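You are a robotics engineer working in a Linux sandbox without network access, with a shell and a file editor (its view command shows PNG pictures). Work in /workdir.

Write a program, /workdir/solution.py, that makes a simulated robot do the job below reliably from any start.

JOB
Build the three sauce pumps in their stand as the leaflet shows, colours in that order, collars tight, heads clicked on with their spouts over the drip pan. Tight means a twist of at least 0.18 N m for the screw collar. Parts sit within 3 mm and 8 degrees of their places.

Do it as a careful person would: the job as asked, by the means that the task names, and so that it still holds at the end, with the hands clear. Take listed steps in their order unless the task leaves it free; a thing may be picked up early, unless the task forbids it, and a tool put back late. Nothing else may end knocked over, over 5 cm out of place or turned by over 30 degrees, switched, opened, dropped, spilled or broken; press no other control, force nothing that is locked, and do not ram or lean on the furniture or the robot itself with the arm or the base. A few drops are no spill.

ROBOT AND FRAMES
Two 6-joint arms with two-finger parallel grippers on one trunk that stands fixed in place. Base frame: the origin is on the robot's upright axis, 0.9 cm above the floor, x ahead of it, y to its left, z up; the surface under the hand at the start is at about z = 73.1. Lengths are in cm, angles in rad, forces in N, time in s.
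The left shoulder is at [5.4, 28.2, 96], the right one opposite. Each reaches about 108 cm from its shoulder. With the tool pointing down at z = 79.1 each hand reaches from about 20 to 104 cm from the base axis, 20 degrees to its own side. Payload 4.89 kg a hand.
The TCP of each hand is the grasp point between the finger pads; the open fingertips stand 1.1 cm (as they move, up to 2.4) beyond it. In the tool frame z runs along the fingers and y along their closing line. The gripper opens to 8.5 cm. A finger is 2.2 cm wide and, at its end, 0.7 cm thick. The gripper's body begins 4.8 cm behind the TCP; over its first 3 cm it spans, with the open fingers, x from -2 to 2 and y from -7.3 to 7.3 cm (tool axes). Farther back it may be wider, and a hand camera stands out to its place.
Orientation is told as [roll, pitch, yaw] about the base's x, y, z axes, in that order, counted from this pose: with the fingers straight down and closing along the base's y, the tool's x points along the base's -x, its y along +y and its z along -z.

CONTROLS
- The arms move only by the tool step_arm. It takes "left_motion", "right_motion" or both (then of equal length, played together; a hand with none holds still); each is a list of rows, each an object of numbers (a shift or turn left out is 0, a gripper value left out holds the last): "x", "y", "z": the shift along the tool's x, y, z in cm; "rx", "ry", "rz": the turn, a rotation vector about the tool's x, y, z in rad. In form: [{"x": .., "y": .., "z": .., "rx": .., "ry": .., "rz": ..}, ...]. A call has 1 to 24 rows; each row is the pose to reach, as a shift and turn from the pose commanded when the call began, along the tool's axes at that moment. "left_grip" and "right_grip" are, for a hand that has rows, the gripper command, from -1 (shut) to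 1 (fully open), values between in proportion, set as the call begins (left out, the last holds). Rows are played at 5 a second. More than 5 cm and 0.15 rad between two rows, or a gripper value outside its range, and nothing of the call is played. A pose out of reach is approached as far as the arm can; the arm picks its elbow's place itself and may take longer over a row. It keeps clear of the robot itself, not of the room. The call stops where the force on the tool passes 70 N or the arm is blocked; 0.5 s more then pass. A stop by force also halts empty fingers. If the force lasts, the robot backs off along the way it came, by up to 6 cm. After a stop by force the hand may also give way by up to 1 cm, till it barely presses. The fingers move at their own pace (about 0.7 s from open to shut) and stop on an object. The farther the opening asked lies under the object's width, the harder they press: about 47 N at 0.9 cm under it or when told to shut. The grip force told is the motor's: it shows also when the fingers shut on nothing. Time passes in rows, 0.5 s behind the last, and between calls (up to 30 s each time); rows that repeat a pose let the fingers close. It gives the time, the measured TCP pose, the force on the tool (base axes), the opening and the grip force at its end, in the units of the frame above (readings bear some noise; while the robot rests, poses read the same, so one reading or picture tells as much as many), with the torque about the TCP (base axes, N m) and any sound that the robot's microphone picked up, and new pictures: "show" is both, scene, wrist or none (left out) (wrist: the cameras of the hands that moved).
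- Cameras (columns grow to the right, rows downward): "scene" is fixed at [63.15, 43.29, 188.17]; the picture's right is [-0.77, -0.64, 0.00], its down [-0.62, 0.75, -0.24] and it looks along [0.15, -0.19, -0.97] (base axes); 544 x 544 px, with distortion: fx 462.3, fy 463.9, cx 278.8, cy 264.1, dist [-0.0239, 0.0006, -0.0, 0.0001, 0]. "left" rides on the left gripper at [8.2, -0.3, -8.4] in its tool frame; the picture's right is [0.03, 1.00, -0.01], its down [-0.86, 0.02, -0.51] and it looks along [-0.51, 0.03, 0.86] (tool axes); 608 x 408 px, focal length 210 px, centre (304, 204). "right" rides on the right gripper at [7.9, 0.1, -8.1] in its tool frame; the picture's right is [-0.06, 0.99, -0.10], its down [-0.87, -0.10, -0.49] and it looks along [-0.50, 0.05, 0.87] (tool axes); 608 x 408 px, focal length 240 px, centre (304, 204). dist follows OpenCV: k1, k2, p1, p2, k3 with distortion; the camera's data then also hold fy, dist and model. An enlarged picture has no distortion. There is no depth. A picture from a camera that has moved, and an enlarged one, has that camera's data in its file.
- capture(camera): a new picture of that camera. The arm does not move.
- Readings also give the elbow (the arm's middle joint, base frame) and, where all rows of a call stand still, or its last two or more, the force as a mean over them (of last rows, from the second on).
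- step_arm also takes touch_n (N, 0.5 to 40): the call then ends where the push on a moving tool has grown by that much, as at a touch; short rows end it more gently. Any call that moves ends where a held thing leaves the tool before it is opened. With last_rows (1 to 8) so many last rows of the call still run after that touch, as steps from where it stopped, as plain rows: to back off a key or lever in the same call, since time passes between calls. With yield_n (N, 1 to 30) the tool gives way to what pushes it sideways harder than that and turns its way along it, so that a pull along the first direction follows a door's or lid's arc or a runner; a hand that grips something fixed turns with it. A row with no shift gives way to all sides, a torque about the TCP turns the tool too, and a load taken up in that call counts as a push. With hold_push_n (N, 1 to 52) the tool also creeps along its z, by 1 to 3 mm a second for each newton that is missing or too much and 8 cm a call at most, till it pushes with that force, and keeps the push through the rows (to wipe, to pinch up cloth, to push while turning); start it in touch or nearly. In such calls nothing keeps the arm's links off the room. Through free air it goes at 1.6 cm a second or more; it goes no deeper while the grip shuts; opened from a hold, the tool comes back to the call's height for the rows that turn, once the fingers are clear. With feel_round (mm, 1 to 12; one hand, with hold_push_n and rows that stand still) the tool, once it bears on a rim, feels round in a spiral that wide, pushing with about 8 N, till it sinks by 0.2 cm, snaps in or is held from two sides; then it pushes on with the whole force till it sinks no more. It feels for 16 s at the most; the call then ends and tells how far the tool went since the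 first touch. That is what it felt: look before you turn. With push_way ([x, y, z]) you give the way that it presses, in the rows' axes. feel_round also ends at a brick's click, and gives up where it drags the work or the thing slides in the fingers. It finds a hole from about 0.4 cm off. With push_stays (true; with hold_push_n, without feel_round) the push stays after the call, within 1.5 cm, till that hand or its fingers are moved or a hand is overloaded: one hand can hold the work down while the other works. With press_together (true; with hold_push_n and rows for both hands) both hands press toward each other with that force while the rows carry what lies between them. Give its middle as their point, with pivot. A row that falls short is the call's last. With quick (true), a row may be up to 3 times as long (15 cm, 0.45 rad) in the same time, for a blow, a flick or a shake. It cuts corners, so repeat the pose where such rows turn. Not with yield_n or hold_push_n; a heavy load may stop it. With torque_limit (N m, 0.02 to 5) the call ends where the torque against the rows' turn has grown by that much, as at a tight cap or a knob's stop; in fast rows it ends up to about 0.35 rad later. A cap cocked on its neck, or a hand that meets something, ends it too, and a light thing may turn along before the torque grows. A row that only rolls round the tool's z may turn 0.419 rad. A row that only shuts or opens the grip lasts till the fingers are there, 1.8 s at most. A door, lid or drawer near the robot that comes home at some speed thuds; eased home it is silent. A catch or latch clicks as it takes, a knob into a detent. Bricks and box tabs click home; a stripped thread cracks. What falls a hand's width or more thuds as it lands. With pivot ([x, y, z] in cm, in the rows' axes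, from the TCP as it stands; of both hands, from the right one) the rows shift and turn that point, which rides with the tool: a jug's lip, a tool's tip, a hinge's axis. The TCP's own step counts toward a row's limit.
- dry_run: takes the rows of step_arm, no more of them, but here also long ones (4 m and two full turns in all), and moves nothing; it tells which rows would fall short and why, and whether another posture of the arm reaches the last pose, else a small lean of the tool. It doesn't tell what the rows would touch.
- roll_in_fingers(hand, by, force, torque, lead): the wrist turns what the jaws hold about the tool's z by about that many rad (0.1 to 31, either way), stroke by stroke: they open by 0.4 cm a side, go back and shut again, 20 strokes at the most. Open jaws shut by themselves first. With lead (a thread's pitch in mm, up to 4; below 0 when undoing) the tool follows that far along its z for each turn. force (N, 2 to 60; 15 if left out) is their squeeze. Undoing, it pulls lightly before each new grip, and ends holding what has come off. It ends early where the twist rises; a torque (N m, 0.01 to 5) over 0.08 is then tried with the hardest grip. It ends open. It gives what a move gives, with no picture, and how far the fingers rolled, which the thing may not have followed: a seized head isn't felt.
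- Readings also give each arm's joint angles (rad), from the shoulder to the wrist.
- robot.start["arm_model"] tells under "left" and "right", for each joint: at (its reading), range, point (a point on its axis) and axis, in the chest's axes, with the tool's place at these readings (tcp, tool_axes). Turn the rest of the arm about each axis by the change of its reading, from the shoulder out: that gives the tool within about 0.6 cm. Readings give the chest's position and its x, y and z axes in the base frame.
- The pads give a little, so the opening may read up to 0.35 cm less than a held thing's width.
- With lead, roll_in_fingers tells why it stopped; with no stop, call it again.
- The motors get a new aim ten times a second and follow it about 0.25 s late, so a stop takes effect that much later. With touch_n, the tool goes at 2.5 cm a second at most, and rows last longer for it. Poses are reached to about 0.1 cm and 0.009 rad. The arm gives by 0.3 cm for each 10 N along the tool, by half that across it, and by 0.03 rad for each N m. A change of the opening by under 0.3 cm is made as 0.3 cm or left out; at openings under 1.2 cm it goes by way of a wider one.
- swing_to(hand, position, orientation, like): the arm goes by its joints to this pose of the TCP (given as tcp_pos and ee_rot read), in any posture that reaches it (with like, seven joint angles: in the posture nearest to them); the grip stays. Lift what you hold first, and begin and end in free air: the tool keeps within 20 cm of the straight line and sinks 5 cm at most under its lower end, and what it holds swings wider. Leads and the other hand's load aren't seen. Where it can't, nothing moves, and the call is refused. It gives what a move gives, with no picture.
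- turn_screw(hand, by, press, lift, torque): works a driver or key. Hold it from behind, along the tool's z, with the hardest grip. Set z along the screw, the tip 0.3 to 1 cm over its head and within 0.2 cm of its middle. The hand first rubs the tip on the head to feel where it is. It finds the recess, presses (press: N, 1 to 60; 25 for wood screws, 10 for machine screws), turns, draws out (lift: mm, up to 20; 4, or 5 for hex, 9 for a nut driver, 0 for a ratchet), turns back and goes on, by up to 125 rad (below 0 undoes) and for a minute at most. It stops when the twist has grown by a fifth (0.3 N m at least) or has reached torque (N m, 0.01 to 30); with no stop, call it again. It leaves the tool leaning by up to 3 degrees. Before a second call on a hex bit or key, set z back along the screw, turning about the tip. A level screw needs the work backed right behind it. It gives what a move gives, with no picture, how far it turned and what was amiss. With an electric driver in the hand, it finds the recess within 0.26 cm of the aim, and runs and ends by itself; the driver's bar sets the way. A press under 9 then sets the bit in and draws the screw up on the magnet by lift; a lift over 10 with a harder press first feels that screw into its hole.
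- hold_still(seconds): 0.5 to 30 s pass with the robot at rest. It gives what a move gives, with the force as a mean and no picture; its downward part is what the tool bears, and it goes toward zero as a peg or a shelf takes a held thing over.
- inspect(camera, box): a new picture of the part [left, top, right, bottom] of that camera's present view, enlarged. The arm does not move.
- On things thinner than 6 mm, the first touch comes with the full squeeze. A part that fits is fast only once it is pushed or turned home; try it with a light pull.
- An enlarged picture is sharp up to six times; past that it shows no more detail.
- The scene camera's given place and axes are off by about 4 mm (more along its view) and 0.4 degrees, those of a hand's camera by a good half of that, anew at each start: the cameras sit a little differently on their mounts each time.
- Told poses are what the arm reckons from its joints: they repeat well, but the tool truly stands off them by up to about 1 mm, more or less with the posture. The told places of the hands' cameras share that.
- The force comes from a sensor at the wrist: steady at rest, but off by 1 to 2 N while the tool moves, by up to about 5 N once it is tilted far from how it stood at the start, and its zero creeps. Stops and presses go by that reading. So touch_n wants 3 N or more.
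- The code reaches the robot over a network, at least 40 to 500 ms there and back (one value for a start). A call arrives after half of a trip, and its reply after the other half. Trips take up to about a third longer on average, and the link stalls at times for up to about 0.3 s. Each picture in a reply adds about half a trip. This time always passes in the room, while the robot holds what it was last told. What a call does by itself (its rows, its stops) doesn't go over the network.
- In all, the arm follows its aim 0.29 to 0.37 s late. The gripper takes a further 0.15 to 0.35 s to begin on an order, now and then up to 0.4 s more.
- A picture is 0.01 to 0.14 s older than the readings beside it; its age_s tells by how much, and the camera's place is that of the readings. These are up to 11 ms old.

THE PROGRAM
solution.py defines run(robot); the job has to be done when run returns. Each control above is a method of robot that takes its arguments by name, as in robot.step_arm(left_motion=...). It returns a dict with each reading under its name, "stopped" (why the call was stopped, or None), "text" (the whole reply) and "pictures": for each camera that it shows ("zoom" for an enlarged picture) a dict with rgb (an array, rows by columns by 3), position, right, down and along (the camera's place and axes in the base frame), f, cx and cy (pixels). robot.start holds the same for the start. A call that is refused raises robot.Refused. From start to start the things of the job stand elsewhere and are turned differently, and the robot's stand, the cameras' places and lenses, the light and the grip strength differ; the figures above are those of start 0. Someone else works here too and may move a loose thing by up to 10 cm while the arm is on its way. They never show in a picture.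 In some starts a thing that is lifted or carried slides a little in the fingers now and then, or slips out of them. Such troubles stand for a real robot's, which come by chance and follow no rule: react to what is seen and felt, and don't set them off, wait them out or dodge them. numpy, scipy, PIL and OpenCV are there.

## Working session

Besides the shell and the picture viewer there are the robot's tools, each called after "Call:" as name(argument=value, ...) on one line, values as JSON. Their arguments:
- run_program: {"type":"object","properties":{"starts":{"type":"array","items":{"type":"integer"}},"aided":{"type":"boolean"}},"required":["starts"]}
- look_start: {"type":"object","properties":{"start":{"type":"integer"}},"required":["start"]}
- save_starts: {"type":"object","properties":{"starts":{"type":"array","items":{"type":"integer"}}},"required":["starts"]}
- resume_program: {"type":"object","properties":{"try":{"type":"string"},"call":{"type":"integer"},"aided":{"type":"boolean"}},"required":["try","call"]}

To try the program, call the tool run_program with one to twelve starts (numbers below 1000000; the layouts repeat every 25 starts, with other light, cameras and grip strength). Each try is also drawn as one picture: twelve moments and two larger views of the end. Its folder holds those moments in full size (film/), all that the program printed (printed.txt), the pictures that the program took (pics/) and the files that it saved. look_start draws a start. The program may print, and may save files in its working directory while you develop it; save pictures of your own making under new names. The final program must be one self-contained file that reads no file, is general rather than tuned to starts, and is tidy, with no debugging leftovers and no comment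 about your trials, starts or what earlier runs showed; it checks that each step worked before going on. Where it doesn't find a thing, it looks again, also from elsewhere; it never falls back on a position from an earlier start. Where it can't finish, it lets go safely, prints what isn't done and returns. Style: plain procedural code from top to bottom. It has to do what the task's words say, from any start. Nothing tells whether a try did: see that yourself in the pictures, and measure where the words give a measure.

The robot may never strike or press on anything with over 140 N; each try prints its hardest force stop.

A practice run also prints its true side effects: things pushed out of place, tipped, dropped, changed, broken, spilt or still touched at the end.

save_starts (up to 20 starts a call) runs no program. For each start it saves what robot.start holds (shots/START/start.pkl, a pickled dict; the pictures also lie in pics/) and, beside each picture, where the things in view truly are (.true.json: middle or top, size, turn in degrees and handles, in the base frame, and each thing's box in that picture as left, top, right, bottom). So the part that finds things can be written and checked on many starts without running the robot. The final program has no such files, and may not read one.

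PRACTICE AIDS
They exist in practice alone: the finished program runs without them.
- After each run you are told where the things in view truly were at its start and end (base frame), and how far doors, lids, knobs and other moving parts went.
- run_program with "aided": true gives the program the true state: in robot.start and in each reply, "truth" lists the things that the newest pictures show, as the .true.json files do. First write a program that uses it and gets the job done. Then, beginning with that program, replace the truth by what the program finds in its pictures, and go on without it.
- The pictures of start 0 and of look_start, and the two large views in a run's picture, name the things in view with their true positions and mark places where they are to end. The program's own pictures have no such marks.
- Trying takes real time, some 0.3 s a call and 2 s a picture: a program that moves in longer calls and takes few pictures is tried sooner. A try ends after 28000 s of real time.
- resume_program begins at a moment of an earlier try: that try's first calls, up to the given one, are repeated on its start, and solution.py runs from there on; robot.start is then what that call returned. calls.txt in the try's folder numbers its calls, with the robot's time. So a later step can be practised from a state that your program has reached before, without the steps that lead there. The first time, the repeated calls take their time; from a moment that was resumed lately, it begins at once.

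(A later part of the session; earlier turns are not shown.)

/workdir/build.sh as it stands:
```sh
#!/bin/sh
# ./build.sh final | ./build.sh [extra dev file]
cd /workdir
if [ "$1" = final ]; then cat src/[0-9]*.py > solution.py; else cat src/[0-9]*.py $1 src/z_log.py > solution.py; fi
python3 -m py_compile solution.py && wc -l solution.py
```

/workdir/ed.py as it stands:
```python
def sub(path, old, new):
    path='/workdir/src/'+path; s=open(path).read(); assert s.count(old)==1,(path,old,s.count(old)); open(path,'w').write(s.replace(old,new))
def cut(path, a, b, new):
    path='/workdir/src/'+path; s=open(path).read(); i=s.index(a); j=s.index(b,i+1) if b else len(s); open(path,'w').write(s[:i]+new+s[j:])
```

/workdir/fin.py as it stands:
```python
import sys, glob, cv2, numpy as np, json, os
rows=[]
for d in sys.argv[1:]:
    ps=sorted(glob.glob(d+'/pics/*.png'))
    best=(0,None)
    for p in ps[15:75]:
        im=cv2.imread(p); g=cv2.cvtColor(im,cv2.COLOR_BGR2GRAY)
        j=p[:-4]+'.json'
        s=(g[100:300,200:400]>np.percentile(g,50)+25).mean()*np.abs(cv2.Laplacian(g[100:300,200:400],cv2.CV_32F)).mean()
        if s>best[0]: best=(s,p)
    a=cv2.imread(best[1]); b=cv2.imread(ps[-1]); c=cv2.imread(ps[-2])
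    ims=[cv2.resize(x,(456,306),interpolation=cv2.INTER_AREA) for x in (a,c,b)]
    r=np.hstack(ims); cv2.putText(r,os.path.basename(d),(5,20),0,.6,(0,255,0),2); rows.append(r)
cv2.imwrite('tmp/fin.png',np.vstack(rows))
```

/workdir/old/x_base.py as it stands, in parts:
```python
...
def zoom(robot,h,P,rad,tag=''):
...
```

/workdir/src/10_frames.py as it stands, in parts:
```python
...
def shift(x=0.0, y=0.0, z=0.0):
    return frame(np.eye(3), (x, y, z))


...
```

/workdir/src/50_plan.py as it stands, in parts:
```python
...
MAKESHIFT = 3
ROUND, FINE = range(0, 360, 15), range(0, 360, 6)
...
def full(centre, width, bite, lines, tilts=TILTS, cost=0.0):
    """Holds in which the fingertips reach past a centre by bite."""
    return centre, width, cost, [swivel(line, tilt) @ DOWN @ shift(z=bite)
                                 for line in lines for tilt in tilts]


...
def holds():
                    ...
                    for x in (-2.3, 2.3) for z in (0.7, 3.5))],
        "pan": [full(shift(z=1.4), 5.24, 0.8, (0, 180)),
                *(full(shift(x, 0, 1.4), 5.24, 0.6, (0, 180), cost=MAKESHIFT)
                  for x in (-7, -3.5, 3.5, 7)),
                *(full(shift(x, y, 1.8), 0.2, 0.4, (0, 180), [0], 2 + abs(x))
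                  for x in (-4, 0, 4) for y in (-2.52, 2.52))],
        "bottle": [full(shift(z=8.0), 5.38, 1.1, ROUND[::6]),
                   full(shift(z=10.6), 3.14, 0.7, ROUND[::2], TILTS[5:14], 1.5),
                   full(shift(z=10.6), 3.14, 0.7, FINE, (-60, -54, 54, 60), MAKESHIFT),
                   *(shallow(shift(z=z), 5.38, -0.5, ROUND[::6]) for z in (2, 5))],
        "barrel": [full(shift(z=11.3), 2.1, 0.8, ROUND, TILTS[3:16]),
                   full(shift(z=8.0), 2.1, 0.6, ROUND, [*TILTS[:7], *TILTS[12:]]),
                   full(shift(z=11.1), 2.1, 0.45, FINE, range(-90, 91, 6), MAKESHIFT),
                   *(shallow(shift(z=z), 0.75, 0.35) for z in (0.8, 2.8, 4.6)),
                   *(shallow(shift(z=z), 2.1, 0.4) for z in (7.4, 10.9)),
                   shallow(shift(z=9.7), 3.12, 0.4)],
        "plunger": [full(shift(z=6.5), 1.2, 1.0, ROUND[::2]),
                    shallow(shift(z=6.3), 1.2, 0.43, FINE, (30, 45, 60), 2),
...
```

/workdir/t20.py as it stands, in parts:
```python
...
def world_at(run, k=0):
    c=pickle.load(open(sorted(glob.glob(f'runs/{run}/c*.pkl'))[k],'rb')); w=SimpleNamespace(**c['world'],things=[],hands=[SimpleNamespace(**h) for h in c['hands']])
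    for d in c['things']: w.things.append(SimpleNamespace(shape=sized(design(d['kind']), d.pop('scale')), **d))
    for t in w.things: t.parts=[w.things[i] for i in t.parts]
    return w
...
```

```bash
cd /workdir; ./build.sh final; python3 - <<'EOF'
import cv2, numpy as np, glob
cv2.imwrite('tmp/a.png',np.hstack([cv2.resize(cv2.imread(p),(420,282),interpolation=cv2.INTER_AREA) for p in sorted(glob.glob('runs/036_start22/pics/*zoom.png'))[-3:]]))
EOF
```

```text
2218 solution.py
```

View /workdir/tmp/a.png

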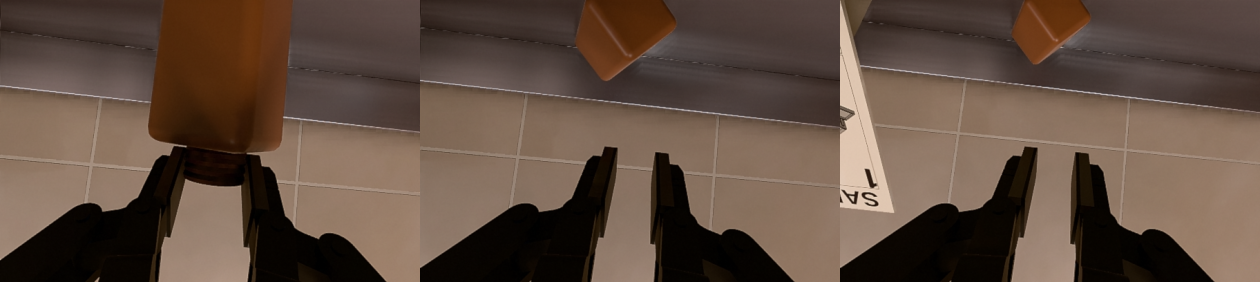

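```bash
cd /workdir; cat > /tmp/e.py <<'EOF'
from ed import *
sub('50_plan.py', '''                   full(shift(z=10.6), 3.14, 0.7, FINE, (-60, -54, 54, 60), MAKESHIFT),
''', '''                   full(shift(z=11.0), 3.14, 1.3, ROUND, (-60, -45, 45, 60), 1),
                   full(shift(z=10.73), 3.14, 0.9, ROUND, (-60, 60), 1.2),
                   full(shift(z=10.6), 3.14, 0.7, FINE, (-60, -54, 54, 60), MAKESHIFT),
''')
EOF
PYTHONPATH=. python3 /tmp/e.py; python3 - <<'EOF'
from t20 import *
for k,run in ((21,'035_start21'),(22,'035_start47'),(23,'035_start23'),(24,'035_start24'),(14,'031_start14'),(16,'031_start16')):
    w=world_at(run); pickle.dump((w.table,w.scale,[(t.kind,t.pose,t.colour) for t in w.things]),open(f'tmp/world{k}.pkl','wb'))
EOF
(OMP_NUM_THREADS=1 timeout 560 python3 sim.py 22 21 22.1 14.1 16.1 > tmp/o1.txt 2>&1 & OMP_NUM_THREADS=1 timeout 560 python3 sim.py 23 24 22.2 14.2 16.2 > tmp/o2.txt 2>&1; wait); cat tmp/o1.txt tmp/o2.txt | cut -c1-420
```

```text
22 0 67s [80. 22.] (panR0/0) (barL8/8) (staL0/0) plaL45/45*2 (panL30/30) (botL60/60*3) barL27/60 barL27/60 heaR44/45
21 0 60s [76. 16.] (panL0/0) (colL0/0) (staL0/0) botL45/45*1 barL27/60 (barL36/37)
22 1 79s [80. 16.] (panR15/15) (heaR0/0) (staL0/0) (panR14/15) (barL24/25*3) (colR0/0) (colR30/30)
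14 1 67s [76. 10.] (colR0/0) (colR0/0) (panR14/15) (staL14/15) (heaR15/15) heaR44/45
16 1 79s [84. 24.] (barL6/7) (staL0/0) (barL51/52) (barL16/16*3) (colR45/45) (heaR30/30) (heaR29/30)
23 0 98s [74. -2.] (colR0/0) (staL0/0) (barL6/7) (barL6/7) (heaR14/15)
24 0 70s [82. 16.] (heaR15/15) (heaR29/30) (colR0/0) (colL0/0) (panL14/15) (colL0/0) (staL14/15) (barL16/16)
22 2 72s [78. 18.] (panR15/15) (staL0/0) (barL6/7) (barL20/21*3) (colR29/30)
14 2 61s [80. 12.] (panR0/0) (barL8/8) (staL14/15) barL27/60 barL27/60 (barL6/7) (colR44/45)
16 2 127s [82. 28.] (staL0/0) (barL6/7) ROOM barrel [[100, 55], [109, 58]] free0/840 (racL0/0) (barL36/37) ROOM plunger [[99, 35], [99, 35]] free0/1300 (racL14/15) colL45/45 (heaL15/15) (heaR15/15) (racL0/0)
```

```bash
cd /workdir; ./build.sh final; cp solution.py old/final_v3.py; awk 'length>100' solution.py; md5sum solution.py
```

```text
2220 solution.py
6517afdd36d4efe18086a1651be9be72  solution.py
```

Call:
run_program(starts=[321,322,323,324,314,347])

```text
start 321: the program ran to its end; ended at 1826 s after 553 calls; force stops 0; side effects: none; picture: runs/037_start321/film.png
truly, at the start (base frame, cm): pump stand middle [87.6, 22.0, 77.0], turned 177.0 degrees; pump bottle middle [108.6, 65.2, 79.9], turned 53.0 degrees; pump barrel middle [87.6, 73.6, 75.5], turned -26.0 degrees; pump plunger middle [85.7, 58.4, 78.6], turned 70.0 degrees; name plate middle [95.2, -12.6, 77.1], turned -88.0 degrees; pump bottle middle [66.3, 51.2, 79.9], turned 34.0 degrees; pump barrel middle [89.0, 62.7, 80.3], turned -144.0 degrees; pump plunger middle [85.9, 53.1, 78.6], turned 161.0 degrees; name plate middle [91.9, -12.7, 77.1], turned -88.0 degrees; pump bottle middle [80.2, 36.1, 79.9], turned -17.0 degrees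; pump barrel middle [98.5, 42.9, 75.5], turned 160.0 degrees; pump plunger middle [86.1, 47.9, 78.6], turned -31.0 degrees; name plate middle [88.6, -12.8, 77.1], turned -88.0 degrees; drip pan middle [68.8, 27.2, 75.5], turned -102.0 degrees; screw collar middle [81.2, -26.1, 76.0], turned 73.0 degrees; pump head middle [63.8, -14.6, 75.9], turned -22.0 degrees
truly, at the end (base frame, cm): pump stand middle [75.9, 16.0, 77.0], turned -90.0 degrees; pump bottle middle [79.4, 23.6, 80.6], turned 90.0 degrees; pump plunger middle [79.5, 8.4, 87.6], turned 65.0 degrees; name plate middle [75.8, 23.6, 79.1], turned -90.0 degrees; pump bottle middle [79.4, 16.0, 80.6], turned 0.0 degrees; pump plunger middle [79.4, 16.1, 87.6], turned 179.0 degrees; name plate middle [75.9, 16.0, 79.1], turned -90.0 degrees; pump bottle middle [79.5, 8.4, 80.6], turned -91.0 degrees; pump barrel middle [79.4, 8.4, 82.0], turned 51.0 degrees; pump plunger middle [79.4, 23.6, 87.6], turned -31.0 degrees; name plate middle [76.0, 8.4, 79.1], turned -90.0 degrees; drip pan middle [71.8, 15.9, 76.3], turned 90.0 degrees; screw collar middle [79.4, 23.6, 86.2], turned 151.0 degrees; pump head middle [76.5, 23.6, 91.3], turned -90.0 degrees; screw collar middle [79.5, 8.4, 86.2], turned 59.0 degrees; pump head middle [76.5, 16.1, 91.3], turned -91.0 degrees
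the plunger slipped out of the fingers; trying again
the head slipped out of the fingers; trying again
The three pumps are built.

start 322: the program ran to its end; ended at 2049 s after 664 calls; force stops 0; side effects: none; picture: runs/037_start322/film.png
truly, at the start (base frame, cm): pump stand middle [92.7, 20.1, 75.8], turned 91.0 degrees; pump bottle middle [72.1, 57.8, 78.8], turned 54.0 degrees; pump barrel middle [71.2, 46.3, 74.3], turned -74.0 degrees; pump plunger middle [87.5, 56.9, 77.5], turned 69.0 degrees; name plate middle [100.1, -19.9, 76.0], turned -108.0 degrees; pump bottle middle [114.1, 40.7, 78.8], turned -59.0 degrees; pump barrel middle [80.9, 46.3, 74.3], turned -1.0 degrees; pump plunger middle [88.2, 51.5, 77.5], turned 154.0 degrees; name plate middle [96.8, -18.8, 76.0], turned -108.0 degrees; pump bottle middle [65.4, 36.3, 78.8], turned 1.0 degrees; pump barrel middle [78.1, 25.4, 74.3], turned 21.0 degrees; pump plunger middle [89.0, 46.1, 77.5], turned 99.0 degrees; name plate middle [93.5, -17.6, 76.0], turned -108.0 degrees; drip pan middle [70.8, 20.1, 74.3], turned -93.0 degrees; screw collar middle [63.7, 12.9, 74.8], turned -37.0 degrees; pump head middle [82.9, -11.6, 74.6], turned -91.0 degrees
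truly, at the end (base frame, cm): pump stand middle [79.9, 18.0, 75.8], turned -90.0 degrees; pump bottle middle [83.5, 25.9, 79.6], turned 1.0 degrees; pump plunger middle [83.5, 9.9, 86.9], turned 32.0 degrees; name plate middle [79.8, 25.9, 78.0], turned -90.0 degrees; pump bottle middle [83.5, 18.0, 79.6], turned 1.0 degrees; pump plunger middle [83.5, 18.0, 86.9], turned 139.0 degrees; name plate middle [79.8, 17.9, 78.0], turned -90.0 degrees; pump bottle middle [83.5, 10.0, 79.6], turned 1.0 degrees; pump barrel middle [83.5, 9.9, 81.1], turned 98.0 degrees; pump plunger middle [83.6, 25.9, 86.9], turned 85.0 degrees; name plate middle [79.8, 10.0, 78.0], turned -90.0 degrees; drip pan middle [75.6, 18.1, 75.1], turned 90.0 degrees; screw collar middle [83.5, 18.0, 85.5], turned 17.0 degrees; pump head middle [80.5, 25.9, 90.8], turned -90.0 degrees; screw collar middle [83.5, 25.9, 85.5], turned 3.0 degrees; pump head middle [80.5, 18.0, 90.8], turned -89.0 degrees
the pan slipped out of the fingers; trying again
the barrel slipped out of the fingers; trying again
the bottle is not seen under the barrel; trying again
the bottle is not seen under the barrel; trying again
the plunger slipped out of the fingers; trying again
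the plunger slipped out of the fingers; trying again
The three pumps are built.

start 323: the program ran to its end; ended at 1648 s after 502 calls; force stops 0; side effects: none; picture: runs/037_start323/film.png
truly, at the start (base frame, cm): pump stand middle [81.4, 1.0, 77.0], turned -79.0 degrees; pump bottle middle [71.6, 38.5, 79.9], turned 1.0 degrees; pump barrel middle [73.3, 30.5, 75.5], turned 111.0 degrees; pump plunger middle [82.3, 46.4, 78.7], turned -147.0 degrees; name plate middle [79.9, -28.9, 77.2], turned -113.0 degrees; pump bottle middle [62.3, 46.5, 79.9], turned 7.0 degrees; pump barrel middle [97.3, -2.2, 75.5], turned -16.0 degrees; pump plunger middle [83.4, 41.1, 78.7], turned 94.0 degrees; name plate middle [83.0, -30.0, 77.2], turned -113.0 degrees; pump bottle middle [61.6, 34.9, 79.9], turned -8.0 degrees; pump barrel middle [87.4, 23.6, 76.5], turned 101.0 degrees; pump plunger middle [84.5, 35.8, 78.7], turned -43.0 degrees; name plate middle [76.9, -26.8, 77.2], turned -113.0 degrees; drip pan middle [73.0, 22.2, 75.5], turned 177.0 degrees; screw collar middle [67.2, -6.9, 76.0], turned 9.0 degrees; pump head middle [104.0, -35.2, 75.8], turned 46.0 degrees
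truly, at the end (base frame, cm): pump stand middle [74.0, -2.1, 77.0], turned -90.0 degrees; pump bottle middle [77.5, 5.7, 80.7], turned -2.0 degrees; pump plunger middle [77.6, -2.0, 87.9], turned -179.0 degrees; name plate middle [73.9, 5.8, 79.1], turned -90.0 degrees; pump bottle middle [77.6, -2.1, 80.7], turned -91.0 degrees; pump barrel middle [77.5, -9.9, 82.2], turned -171.0 degrees; pump plunger middle [77.5, 5.7, 87.9], turned 61.0 degrees; name plate middle [73.9, -2.1, 79.1], turned -90.0 degrees; pump bottle middle [77.5, -9.9, 80.7], turned -90.0 degrees; pump plunger middle [77.6, -9.9, 87.9], turned -86.0 degrees; name plate middle [73.9, -9.9, 79.1], turned -90.0 degrees; drip pan middle [69.7, -2.1, 76.3], turned 90.0 degrees; screw collar middle [77.6, -2.1, 86.5], turned 58.0 degrees; pump head middle [74.5, 5.8, 91.6], turned -90.0 degrees; screw collar middle [77.5, -9.9, 86.5], turned -20.0 degrees; pump head middle [74.5, -2.0, 91.7], turned -90.0 degrees
the barrel is not where it was seen; trying again
The three pumps are built.

start 324: the program ran to its end; ended at 1702 s after 545 calls; force stops 0; side effects: none; picture: runs/037_start324/film.png
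truly, at the start (base frame, cm): pump stand middle [91.4, 18.1, 75.6], turned -94.0 degrees; pump bottle middle [91.9, 64.1, 78.5], turned 54.0 degrees; pump barrel middle [94.9, 35.2, 74.1], turned 93.0 degrees; pump plunger middle [91.2, 54.7, 77.2], turned -176.0 degrees; name plate middle [89.6, -17.6, 75.8], turned -90.0 degrees; pump bottle middle [77.0, 43.9, 78.5], turned -99.0 degrees; pump barrel middle [68.8, 24.2, 74.1], turned 14.0 degrees; pump plunger middle [90.9, 49.4, 77.2], turned 165.0 degrees; name plate middle [92.9, -17.0, 75.8], turned -90.0 degrees; pump bottle middle [83.3, 39.3, 78.5], turned -101.0 degrees; pump barrel middle [91.8, 40.5, 78.5], turned -110.0 degrees; pump plunger middle [90.5, 44.1, 77.2], turned -81.0 degrees; name plate middle [86.2, -15.4, 75.8], turned -92.0 degrees; drip pan middle [77.9, 21.4, 74.1], turned -86.0 degrees; screw collar middle [69.5, 10.4, 74.6], turned -133.0 degrees; pump head middle [71.1, -17.7, 74.5], turned 27.0 degrees
truly, at the end (base frame, cm): pump stand middle [81.9, 16.0, 75.6], turned -90.0 degrees; pump bottle middle [85.4, 23.7, 79.3], turned 1.0 degrees; pump barrel middle [85.4, 8.2, 80.7], turned 54.0 degrees; pump plunger middle [85.4, 8.2, 86.3], turned 172.0 degrees; name plate middle [81.9, 23.7, 77.7], turned -90.0 degrees; pump bottle middle [85.4, 16.0, 79.3], turned -90.0 degrees; pump barrel middle [85.4, 16.0, 80.7], turned 96.0 degrees; pump plunger middle [85.4, 16.0, 86.3], turned 169.0 degrees; name plate middle [81.9, 16.0, 77.7], turned -91.0 degrees; pump bottle middle [85.4, 8.2, 79.3], turned 180.0 degrees; pump plunger middle [85.5, 23.7, 86.3], turned -78.0 degrees; name plate middle [81.8, 8.3, 77.7], turned -90.0 degrees; drip pan middle [77.7, 16.0, 74.9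], turned 90.0 degrees; screw collar middle [85.4, 23.7, 85.0], turned -147.0 degrees; pump head middle [82.5, 23.7, 90.1], turned -90.0 degrees; screw collar middle [85.4, 16.0, 85.0], turned -169.0 degrees
the collar slipped out of the fingers; trying again
the collar is not where it was seen; trying again
The three pumps are built.

start 314: the program ran to its end; ended at 1919 s after 581 calls; force stops 0; side effects: none; picture: runs/037_start314/film.png
truly, at the start (base frame, cm): pump stand middle [92.4, 10.0, 76.3], turned 25.0 degrees; pump bottle middle [78.2, 55.0, 79.3], turned 34.0 degrees; pump barrel middle [102.0, 54.5, 74.8], turned -74.0 degrees; pump plunger middle [86.2, 45.0, 78.0], turned -105.0 degrees; name plate middle [89.9, -13.8, 76.5], turned -70.0 degrees; pump bottle middle [80.5, 31.8, 79.3], turned 84.0 degrees; pump barrel middle [95.0, 25.8, 74.8], turned -43.0 degrees; pump plunger middle [87.4, 39.8, 78.0], turned 36.0 degrees; name plate middle [86.7, -15.0, 76.5], turned -70.0 degrees; pump bottle middle [75.9, 39.3, 79.3], turned -5.0 degrees; pump barrel middle [79.3, 20.6, 74.8], turned -150.0 degrees; pump plunger middle [88.6, 34.5, 78.0], turned 160.0 degrees; name plate middle [83.6, -16.6, 76.5], turned -70.0 degrees; drip pan middle [72.6, 8.0, 74.8], turned -102.0 degrees; screw collar middle [72.6, -31.5, 75.3], turned -18.0 degrees; pump head middle [99.2, -14.7, 75.1], turned 29.0 degrees
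truly, at the end (base frame, cm): pump stand middle [80.0, 12.0, 76.3], turned -90.0 degrees; pump bottle middle [83.6, 19.8, 80.1], turned -1.0 degrees; name plate middle [79.9, 19.8, 78.4], turned -90.0 degrees; pump bottle middle [83.6, 12.0, 80.1], turned 91.0 degrees; pump barrel middle [83.6, 11.9, 81.5], turned -35.0 degrees; pump plunger middle [83.6, 12.0, 87.2], turned 7.0 degrees; name plate middle [79.9, 12.0, 78.4], turned -90.0 degrees; pump bottle middle [83.5, 4.1, 80.1], turned 1.0 degrees; pump plunger middle [83.6, 4.2, 87.2], turned 131.0 degrees; name plate middle [80.0, 4.2, 78.4], turned -90.0 degrees; drip pan middle [75.8, 11.9, 75.6], turned 90.0 degrees; screw collar middle [83.6, 19.8, 85.9], turned 94.0 degrees; pump head middle [80.5, 19.8, 91.0], turned -91.0 degrees; screw collar middle [83.5, 4.1, 85.9], turned -65.0 degrees; pump head middle [80.5, 12.1, 91.1], turned -92.0 degrees; screw collar middle [83.6, 12.0, 85.9], turned 69.0 degrees
the fingers did not get the pan; trying again
a pan is not home; trying again
the pan can't be reached
The three pumps are built.

start 347: the program ran to its end; ended at 1542 s after 485 calls; force stops 0; side effects: none; picture: runs/037_start347/film.png
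truly, at the start (base frame, cm): pump stand middle [92.7, 20.1, 75.8], turned 91.0 degrees; pump bottle middle [72.1, 57.8, 78.8], turned 54.0 degrees; pump barrel middle [71.2, 46.3, 74.3], turned -74.0 degrees; pump plunger middle [87.5, 56.9, 77.5], turned 69.0 degrees; name plate middle [100.1, -19.9, 76.0], turned -108.0 degrees; pump bottle middle [114.1, 40.7, 78.8], turned -59.0 degrees; pump barrel middle [80.9, 46.3, 74.3], turned -1.0 degrees; pump plunger middle [88.2, 51.5, 77.5], turned 154.0 degrees; name plate middle [96.8, -18.8, 76.0], turned -108.0 degrees; pump bottle middle [65.4, 36.3, 78.8], turned 1.0 degrees; pump barrel middle [78.1, 25.4, 74.3], turned 21.0 degrees; pump plunger middle [89.0, 46.1, 77.5], turned 99.0 degrees; name plate middle [93.5, -17.6, 76.0], turned -108.0 degrees; drip pan middle [70.8, 20.1, 74.3], turned -93.0 degrees; screw collar middle [63.7, 12.9, 74.8], turned -37.0 degrees; pump head middle [82.9, -11.6, 74.6], turned -91.0 degrees
truly, at the end (base frame, cm): pump stand middle [80.0, 18.0, 75.8], turned -90.0 degrees; pump bottle middle [83.7, 25.9, 79.6], turned 0.0 degrees; pump plunger middle [83.6, 9.9, 86.9], turned 52.0 degrees; name plate middle [79.9, 26.0, 78.0], turned -90.0 degrees; pump bottle middle [83.6, 18.0, 79.6], turned -91.0 degrees; pump plunger middle [83.6, 18.0, 86.9], turned 137.0 degrees; name plate middle [79.9, 18.0, 78.0], turned -90.0 degrees; pump bottle middle [83.6, 10.0, 79.6], turned -1.0 degrees; name plate middle [79.9, 10.0, 78.0], turned -90.0 degrees; drip pan middle [75.6, 18.0, 75.1], turned -89.0 degrees; screw collar middle [83.6, 18.0, 85.5], turned -18.0 degrees; pump head middle [80.7, 25.8, 90.8], turned -89.0 degrees; screw collar middle [83.7, 25.9, 85.5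], turned 3.0 degrees; pump head middle [80.5, 18.0, 90.7], turned -89.0 degrees; screw collar middle [83.6, 10.0, 85.5], turned -63.0 degrees; pump head middle [80.5, 9.9, 90.7], turned -90.0 degrees
the barrel slipped out of the fingers; trying again
The three pumps are built.
```

```bash
cd /workdir && md5sum solution.py old/final_v3.py && python3 fin.py runs/037_start321 runs/037_start322 runs/037_start323 && ls runs | tail -20
```

```text
6517afdd36d4efe18086a1651be9be72  solution.py
6517afdd36d4efe18086a1651be9be72  old/final_v3.py
032_start14
033_start14
034_start19
034_start20
034_start21
034_start22
034_start23
034_start24
035_start21
035_start23
035_start24
035_start47
035_start49
036_start22
037_start314
037_start321
037_start322
037_start323
037_start324
037_start347
```

View /workdir/tmp/fin.png

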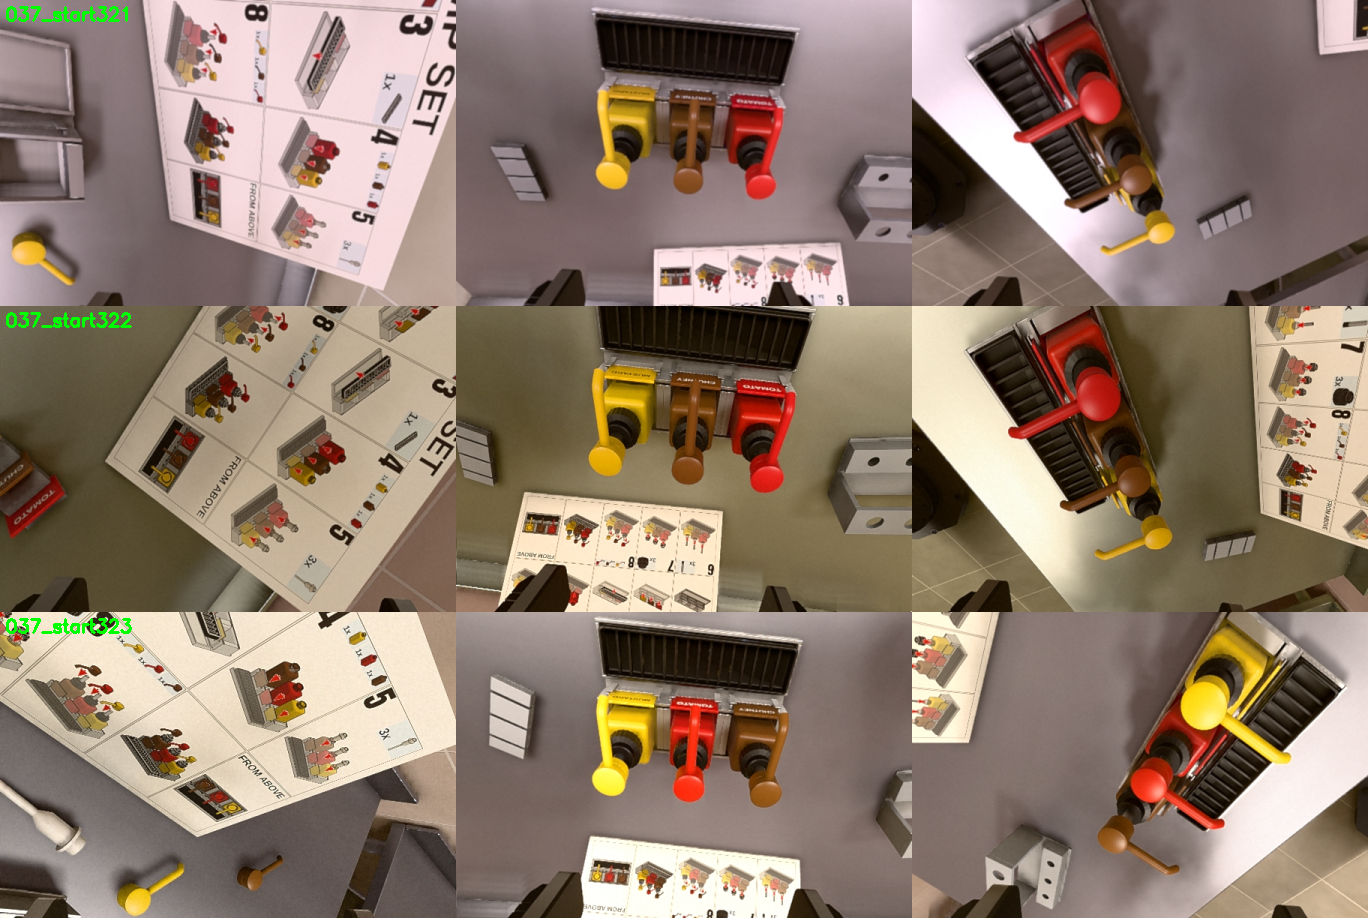

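```bash
cd /workdir && python3 fin.py runs/037_start324 runs/037_start314 runs/037_start347 && cat runs/037_start314/printed.txt | head -40
```

```text
the fingers did not get the pan; trying again
a pan is not home; trying again
the pan can't be reached
The three pumps are built.
```

View /workdir/tmp/fin.png

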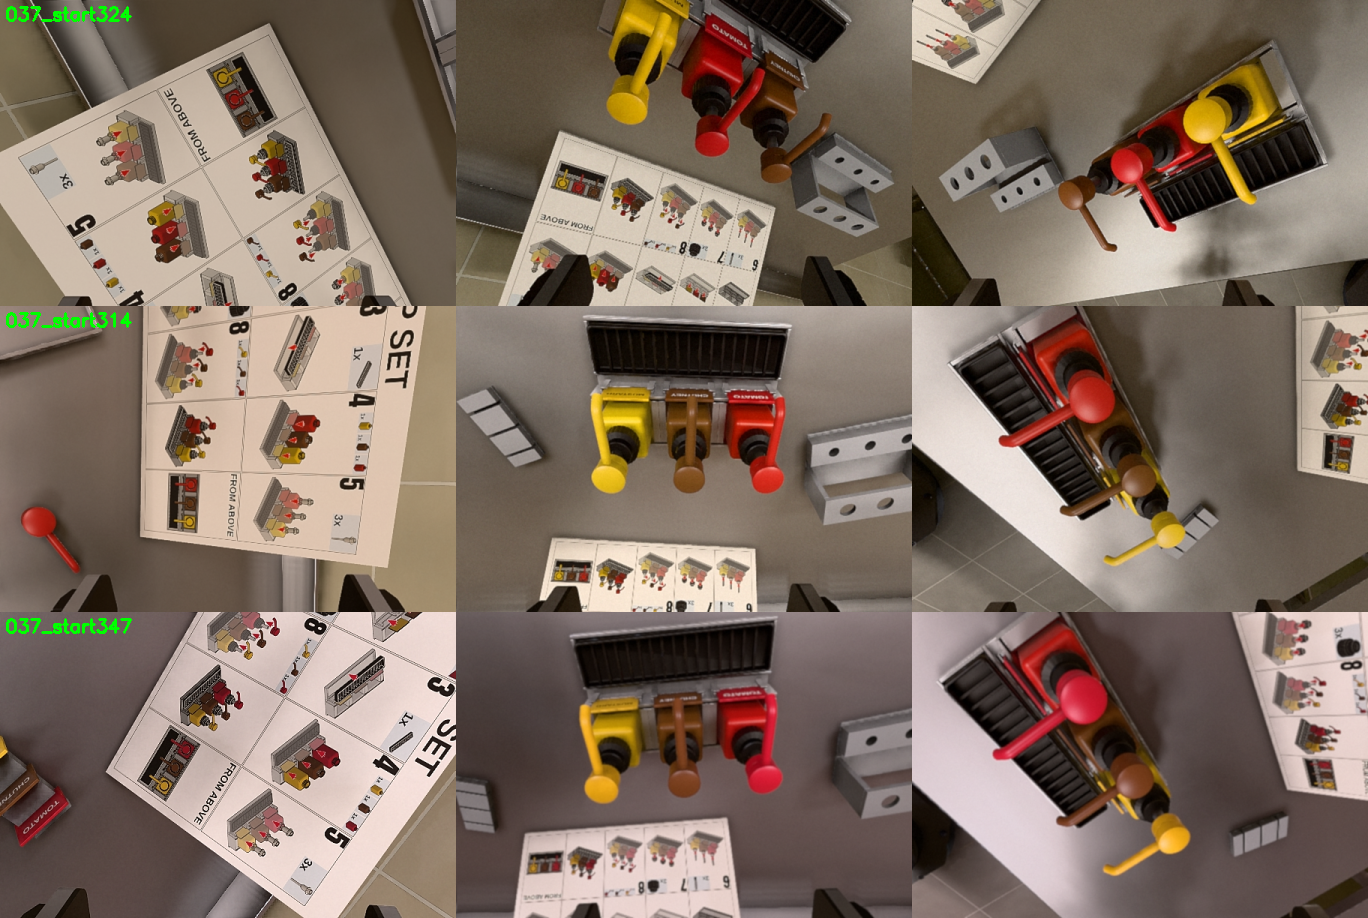

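Call:
run_program(starts=[401,407,411,416,419,446])

```text
start 401: the program ran to its end; ended at 1513 s after 445 calls; force stops 0; side effects: none; picture: runs/038_start401/film.png
truly, at the start (base frame, cm): pump stand middle [91.8, 26.1, 75.5], turned -90.0 degrees; pump bottle middle [88.6, 71.6, 78.5], turned -11.0 degrees; pump barrel middle [71.5, 77.1, 74.1], turned 67.0 degrees; pump plunger middle [83.0, 58.1, 77.2], turned 122.0 degrees; name plate middle [91.5, -8.4, 75.7], turned -107.0 degrees; pump bottle middle [63.2, 76.6, 78.5], turned 34.0 degrees; pump barrel middle [96.5, 51.1, 74.1], turned 18.0 degrees; pump plunger middle [80.1, 53.6, 77.2], turned -144.0 degrees; name plate middle [88.3, -7.3, 75.7], turned -107.0 degrees; pump bottle middle [77.4, 34.3, 78.5], turned -161.0 degrees; pump barrel middle [66.8, 57.3, 74.1], turned 20.0 degrees; pump plunger middle [77.3, 49.0, 77.2], turned -170.0 degrees; name plate middle [85.3, -5.3, 75.7], turned -107.0 degrees; drip pan middle [63.7, 30.3, 74.1], turned 100.0 degrees; screw collar middle [70.0, -14.3, 74.6], turned -81.0 degrees; pump head middle [91.9, 4.2, 74.4], turned -121.0 degrees
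truly, at the end (base frame, cm): pump stand middle [84.0, 25.8, 75.5], turned -90.0 degrees; pump bottle middle [87.5, 33.6, 79.3], turned 1.0 degrees; pump plunger middle [87.5, 18.1, 86.4], turned 142.0 degrees; name plate middle [83.9, 33.7, 77.7], turned -90.0 degrees; pump bottle middle [87.5, 25.8, 79.3], turned 0.0 degrees; pump plunger middle [87.5, 25.8, 86.4], turned -121.0 degrees; name plate middle [83.9, 25.8, 77.7], turned -90.0 degrees; pump bottle middle [87.5, 18.1, 79.3], turned -180.0 degrees; name plate middle [84.0, 18.1, 77.7], turned -90.0 degrees; drip pan middle [79.7, 25.8, 74.8], turned 90.0 degrees; screw collar middle [87.5, 25.8, 85.0], turned 131.0 degrees; pump head middle [84.6, 33.7, 90.1], turned -90.0 degrees; screw collar middle [87.5, 33.6, 85.0], turned 35.0 degrees; pump head middle [84.5, 25.8, 90.1], turned -90.0 degrees; screw collar middle [87.5, 18.1, 85.0], turned -38.0 degrees; pump head middle [84.5, 18.1, 90.0], turned -90.0 degrees
The three pumps are built.

start 407: the program ran to its end; ended at 1908 s after 521 calls; force stops 0; side effects: none; picture: runs/038_start407/film.png
truly, at the start (base frame, cm): pump stand middle [86.7, 22.9, 77.4], turned 15.0 degrees; pump bottle middle [72.7, 56.2, 80.4], turned -124.0 degrees; pump barrel middle [96.8, 53.9, 76.1], turned -49.0 degrees; pump plunger middle [87.3, 58.3, 79.1], turned -80.0 degrees; name plate middle [95.4, -12.5, 77.6], turned -80.0 degrees; pump bottle middle [87.3, 71.2, 80.4], turned 4.0 degrees; pump barrel middle [90.6, 63.7, 75.9], turned -111.0 degrees; pump plunger middle [86.9, 52.9, 79.1], turned 165.0 degrees; name plate middle [91.9, -13.1, 77.6], turned -80.0 degrees; pump bottle middle [83.6, 36.9, 80.4], turned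 -66.0 degrees; pump barrel middle [106.1, 47.2, 75.9], turned 60.0 degrees; pump plunger middle [86.5, 47.4, 79.1], turned 23.0 degrees; name plate middle [88.5, -13.7, 77.6], turned -80.0 degrees; drip pan middle [66.5, 17.0, 75.9], turned -93.0 degrees; screw collar middle [65.2, -8.7, 76.4], turned 68.0 degrees; pump head middle [75.6, -10.7, 76.2], turned -78.0 degrees
truly, at the end (base frame, cm): pump stand middle [80.0, 13.9, 77.4], turned -90.0 degrees; pump bottle middle [83.7, 21.8, 81.2], turned -180.0 degrees; pump plunger middle [83.6, 5.8, 88.4], turned -88.0 degrees; name plate middle [80.0, 21.9, 79.5], turned -90.0 degrees; pump bottle middle [83.7, 13.9, 81.2], turned 0.0 degrees; pump plunger middle [83.7, 13.9, 88.4], turned 155.0 degrees; name plate middle [80.0, 14.0, 79.5], turned -90.0 degrees; pump bottle middle [83.6, 5.9, 81.2], turned -90.0 degrees; pump plunger middle [83.7, 21.8, 88.4], turned 36.0 degrees; name plate middle [80.0, 6.0, 79.5], turned -91.0 degrees; drip pan middle [75.7, 13.9, 76.7], turned -90.0 degrees; screw collar middle [83.7, 21.8, 87.0], turned 162.0 degrees; pump head middle [80.7, 21.8, 92.3], turned -90.0 degrees; screw collar middle [83.6, 5.9, 87.0], turned 135.0 degrees; pump head middle [80.6, 13.9, 92.2], turned -90.0 degrees; screw collar middle [83.7, 13.9, 87.0], turned 22.0 degrees
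the barrel is not where it was seen; trying again
The three pumps are built.

start 411: the program ran to its end; ended at 1673 s after 493 calls; force stops 0; side effects: none; picture: runs/038_start411/film.png
truly, at the start (base frame, cm): pump stand middle [85.3, 5.6, 76.1], turned 47.0 degrees; pump bottle middle [69.0, 64.9, 79.1], turned 96.0 degrees; pump barrel middle [109.6, 41.6, 74.7], turned -26.0 degrees; pump plunger middle [85.6, 46.1, 77.8], turned -127.0 degrees; name plate middle [92.5, -25.4, 76.3], turned -97.0 degrees; pump bottle middle [64.8, 50.6, 79.1], turned -149.0 degrees; pump barrel middle [78.4, 26.0, 74.7], turned -139.0 degrees; pump plunger middle [84.9, 40.9, 77.8], turned 143.0 degrees; name plate middle [95.9, -25.9, 76.3], turned -97.0 degrees; pump bottle middle [66.8, 32.7, 79.1], turned -127.0 degrees; pump barrel middle [77.2, 57.5, 74.7], turned 68.0 degrees; pump plunger middle [84.2, 35.7, 77.8], turned 145.0 degrees; name plate middle [89.2, -24.8, 76.3], turned -98.0 degrees; drip pan middle [65.3, 15.1, 74.7], turned 86.0 degrees; screw collar middle [80.5, -16.1, 75.2], turned -15.0 degrees; pump head middle [87.9, -37.4, 75.0], turned -55.0 degrees
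truly, at the end (base frame, cm): pump stand middle [79.9, 4.0, 76.1], turned -90.0 degrees; pump bottle middle [83.4, 11.7, 79.8], turned 90.0 degrees; name plate middle [79.9, 11.7, 78.2], turned -90.0 degrees; pump bottle middle [83.4, 4.0, 79.8], turned 179.0 degrees; pump plunger middle [83.4, 4.0, 86.8], turned 126.0 degrees; name plate middle [79.8, 4.0, 78.2], turned -90.0 degrees; pump bottle middle [83.3, -3.7, 79.8], turned 179.0 degrees; pump plunger middle [83.4, 11.7, 86.8], turned 146.0 degrees; name plate middle [79.8, -3.7, 78.2], turned -90.0 degrees; drip pan middle [75.7, 4.0, 75.5], turned 90.0 degrees; screw collar middle [83.3, -3.7, 85.5], turned 175.0 degrees; pump head middle [80.5, 11.8, 90.6], turned -91.0 degrees; screw collar middle [83.4, 11.7, 85.5], turned 117.0 degrees; pump head middle [80.4, 4.0, 90.6], turned -90.0 degrees; screw collar middle [83.4, 4.0, 85.5], turned 7.0 degrees; pump head middle [80.3, -3.7, 90.5], turned -90.0 degrees
the barrel slipped out of the fingers; trying again
the barrel slipped out of the fingers; trying again
the plunger slipped out of the fingers; trying again
The three pumps are built.

start 416: the program ran to its end; ended at 1760 s after 547 calls; force stops 0; side effects: none; picture: runs/038_start416/film.png
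truly, at the start (base frame, cm): pump stand middle [89.7, 26.8, 76.4], turned 106.0 degrees; pump bottle middle [63.8, 30.7, 79.4], turned 175.0 degrees; pump barrel middle [102.4, 62.9, 74.9], turned 106.0 degrees; pump plunger middle [84.4, 58.3, 78.2], turned 175.0 degrees; name plate middle [84.3, -15.0, 76.6], turned -85.0 degrees; pump bottle middle [83.4, 68.2, 79.4], turned 68.0 degrees; pump barrel middle [80.1, 51.1, 74.9], turned -6.0 degrees; pump plunger middle [85.2, 53.0, 78.2], turned -13.0 degrees; name plate middle [80.8, -15.3, 76.6], turned -85.0 degrees; pump bottle middle [73.4, 56.8, 79.4], turned -14.0 degrees; pump barrel middle [99.5, 51.9, 74.9], turned -150.0 degrees; pump plunger middle [86.0, 47.6, 78.2], turned 156.0 degrees; name plate middle [87.7, -14.7, 76.6], turned -85.0 degrees; drip pan middle [68.7, 12.2, 74.9], turned 116.0 degrees; screw collar middle [68.2, -21.2, 75.5], turned -98.0 degrees; pump head middle [80.5, -6.5, 75.3], turned 64.0 degrees
truly, at the end (base frame, cm): pump stand middle [84.0, 26.0, 76.4], turned -90.0 degrees; pump bottle middle [87.5, 34.0, 80.2], turned -180.0 degrees; pump plunger middle [87.5, 33.9, 87.4], turned 166.0 degrees; name plate middle [83.9, 34.0, 78.6], turned -90.0 degrees; pump bottle middle [87.5, 26.1, 80.2], turned 0.0 degrees; pump plunger middle [87.6, 26.1, 87.4], turned -26.0 degrees; name plate middle [83.9, 26.1, 78.6], turned -90.0 degrees; pump bottle middle [87.6, 18.1, 80.2], turned -2.0 degrees; pump barrel middle [87.5, 18.1, 81.7], turned 95.0 degrees; pump plunger middle [87.6, 18.1, 87.4], turned 147.0 degrees; name plate middle [83.9, 18.1, 78.6], turned -90.0 degrees; drip pan middle [79.6, 26.0, 75.7], turned -89.0 degrees; screw collar middle [87.5, 34.0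, 86.1], turned 171.0 degrees; pump head middle [84.4, 33.9, 91.3], turned -90.0 degrees; screw collar middle [87.5, 26.1, 86.1], turned 93.0 degrees; pump head middle [84.5, 26.1, 91.2], turned -90.0 degrees
the fingers met something on their way to the pan; trying again
the rack slipped out of the fingers; trying again
The three pumps are built.

start 419: the program ran to its end; ended at 1642 s after 493 calls; force stops 0; side effects: none; picture: runs/038_start419/film.png
truly, at the start (base frame, cm): pump stand middle [92.2, 18.8, 75.8], turned -93.0 degrees; pump bottle middle [75.9, 46.7, 78.7], turned 100.0 degrees; pump barrel middle [88.4, 38.3, 74.3], turned -157.0 degrees; pump plunger middle [91.3, 50.3, 77.5], turned -112.0 degrees; name plate middle [89.5, -14.1, 76.0], turned -118.0 degrees; pump bottle middle [80.1, 36.2, 78.7], turned -175.0 degrees; pump barrel middle [98.5, 66.6, 74.3], turned -148.0 degrees; pump plunger middle [92.2, 45.0, 77.5], turned 80.0 degrees; name plate middle [86.5, -12.5, 76.0], turned -118.0 degrees; pump bottle middle [78.5, 54.1, 78.7], turned -12.0 degrees; pump barrel middle [70.3, 38.3, 74.3], turned -93.0 degrees; pump plunger middle [93.0, 39.8, 77.5], turned -11.0 degrees; name plate middle [93.1, -14.7, 76.0], turned -119.0 degrees; drip pan middle [70.9, 20.0, 74.3], turned -108.0 degrees; screw collar middle [87.8, -3.0, 74.8], turned 152.0 degrees; pump head middle [71.3, -25.2, 74.6], turned -168.0 degrees
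truly, at the end (base frame, cm): pump stand middle [74.0, 14.0, 75.8], turned -90.0 degrees; pump bottle middle [77.6, 21.7, 79.5], turned 88.0 degrees; pump plunger middle [77.5, 6.2, 86.6], turned -143.0 degrees; name plate middle [74.0, 21.8, 77.9], turned -90.0 degrees; pump bottle middle [77.6, 14.0, 79.5], turned 180.0 degrees; name plate middle [74.0, 14.1, 77.9], turned -90.0 degrees; pump bottle middle [77.6, 6.2, 79.5], turned 0.0 degrees; pump plunger middle [77.6, 14.0, 86.6], turned -25.0 degrees; name plate middle [73.9, 6.2, 77.9], turned -90.0 degrees; drip pan middle [69.7, 13.9, 75.1], turned 90.0 degrees; screw collar middle [77.6, 21.7, 85.2], turned 57.0 degrees; pump head middle [74.5, 21.7, 90.3], turned -90.0 degrees; screw collar middle [77.6, 6.2, 85.2], turned -126.0 degrees; pump head middle [74.6, 14.0, 90.4], turned -90.0 degrees; screw collar middle [77.6, 14.0, 85.3], turned -155.0 degrees; pump head middle [74.5, 6.2, 90.3], turned -91.0 degrees
the head is not where it was seen; trying again
The three pumps are built.

start 446: the program ran to its end; ended at 1093 s after 362 calls; force stops 0; side effects: none; picture: runs/038_start446/film.png
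truly, at the start (base frame, cm): pump stand middle [87.6, 22.0, 77.0], turned 177.0 degrees; pump bottle middle [108.6, 65.2, 79.9], turned 53.0 degrees; pump barrel middle [87.6, 73.6, 75.5], turned -26.0 degrees; pump plunger middle [85.7, 58.4, 78.6], turned 70.0 degrees; name plate middle [95.2, -12.6, 77.1], turned -88.0 degrees; pump bottle middle [66.3, 51.2, 79.9], turned 34.0 degrees; pump barrel middle [89.0, 62.7, 80.3], turned -144.0 degrees; pump plunger middle [85.9, 53.1, 78.6], turned 161.0 degrees; name plate middle [91.9, -12.7, 77.1], turned -88.0 degrees; pump bottle middle [80.2, 36.1, 79.9], turned -17.0 degrees; pump barrel middle [98.5, 42.9, 75.5], turned 160.0 degrees; pump plunger middle [86.1, 47.9, 78.6], turned -31.0 degrees; name plate middle [88.6, -12.8, 77.1], turned -88.0 degrees; drip pan middle [68.8, 27.2, 75.5], turned -102.0 degrees; screw collar middle [81.2, -26.1, 76.0], turned 73.0 degrees; pump head middle [63.8, -14.6, 75.9], turned -22.0 degrees
truly, at the end (base frame, cm): pump stand middle [76.0, 16.1, 77.0], turned -90.0 degrees; pump bottle middle [115.0, 57.3, 77.1], turned 115.0 degrees; pump barrel middle [87.6, 73.6, 75.5], turned -26.0 degrees; pump plunger middle [85.7, 58.4, 78.6], turned 70.0 degrees; name plate middle [75.9, 23.7, 79.1], turned -90.0 degrees; pump bottle middle [79.4, 16.0, 80.6], turned 0.0 degrees; pump barrel middle [89.0, 62.7, 80.3], turned -144.0 degrees; pump plunger middle [85.9, 53.1, 78.6], turned 161.0 degrees; name plate middle [76.0, 16.1, 79.1], turned -89.0 degrees; pump bottle middle [79.5, 8.5, 80.6], turned -89.0 degrees; pump barrel middle [98.5, 42.9, 75.5], turned 160.0 degrees; pump plunger middle [86.1, 47.9, 78.6], turned -31.0 degrees; name plate middle [75.9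, 8.5, 79.1], turned -90.0 degrees; drip pan middle [71.9, 15.9, 76.3], turned 90.0 degrees; screw collar middle [81.2, -26.1, 76.0], turned 73.0 degrees; pump head middle [63.8, -14.6, 75.9], turned -22.0 degrees
the pan slipped out of the fingers; trying again
the bottle slipped out of the fingers; trying again
the bottle can't be reached
a bottle is not home; trying again
the bottle can't be reached
a bottle is not home; trying again
the bottle can't be reached
Not done: the step with the bottle; the step with the barrel; the step with the plunger; the step with the collar; the step with the head; the last check; clearing the hands
```

```bash
cd /workdir && python3 fin.py runs/038_start401 runs/038_start407 runs/038_start411 && cp tmp/fin.png tmp/fin_a.png && python3 fin.py runs/038_start416 runs/038_start419 && cp tmp/fin.png tmp/fin_b.png && wc -l src/*
```

```text
    20 src/00_head.py
    62 src/10_frames.py
   122 src/20_solids.py
   220 src/25_things.py
    49 src/27_pumps.py
   123 src/30_arms.py
   190 src/40_vision.py
   269 src/45_search.py
   280 src/50_plan.py
   341 src/60_look.py
   208 src/70_carry.py
   336 src/80_job.py
    17 src/x1.py
     9 src/x7.py
     8 src/x8.py
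     3 src/x9.py
    93 src/z_log.py
  2350 total
```

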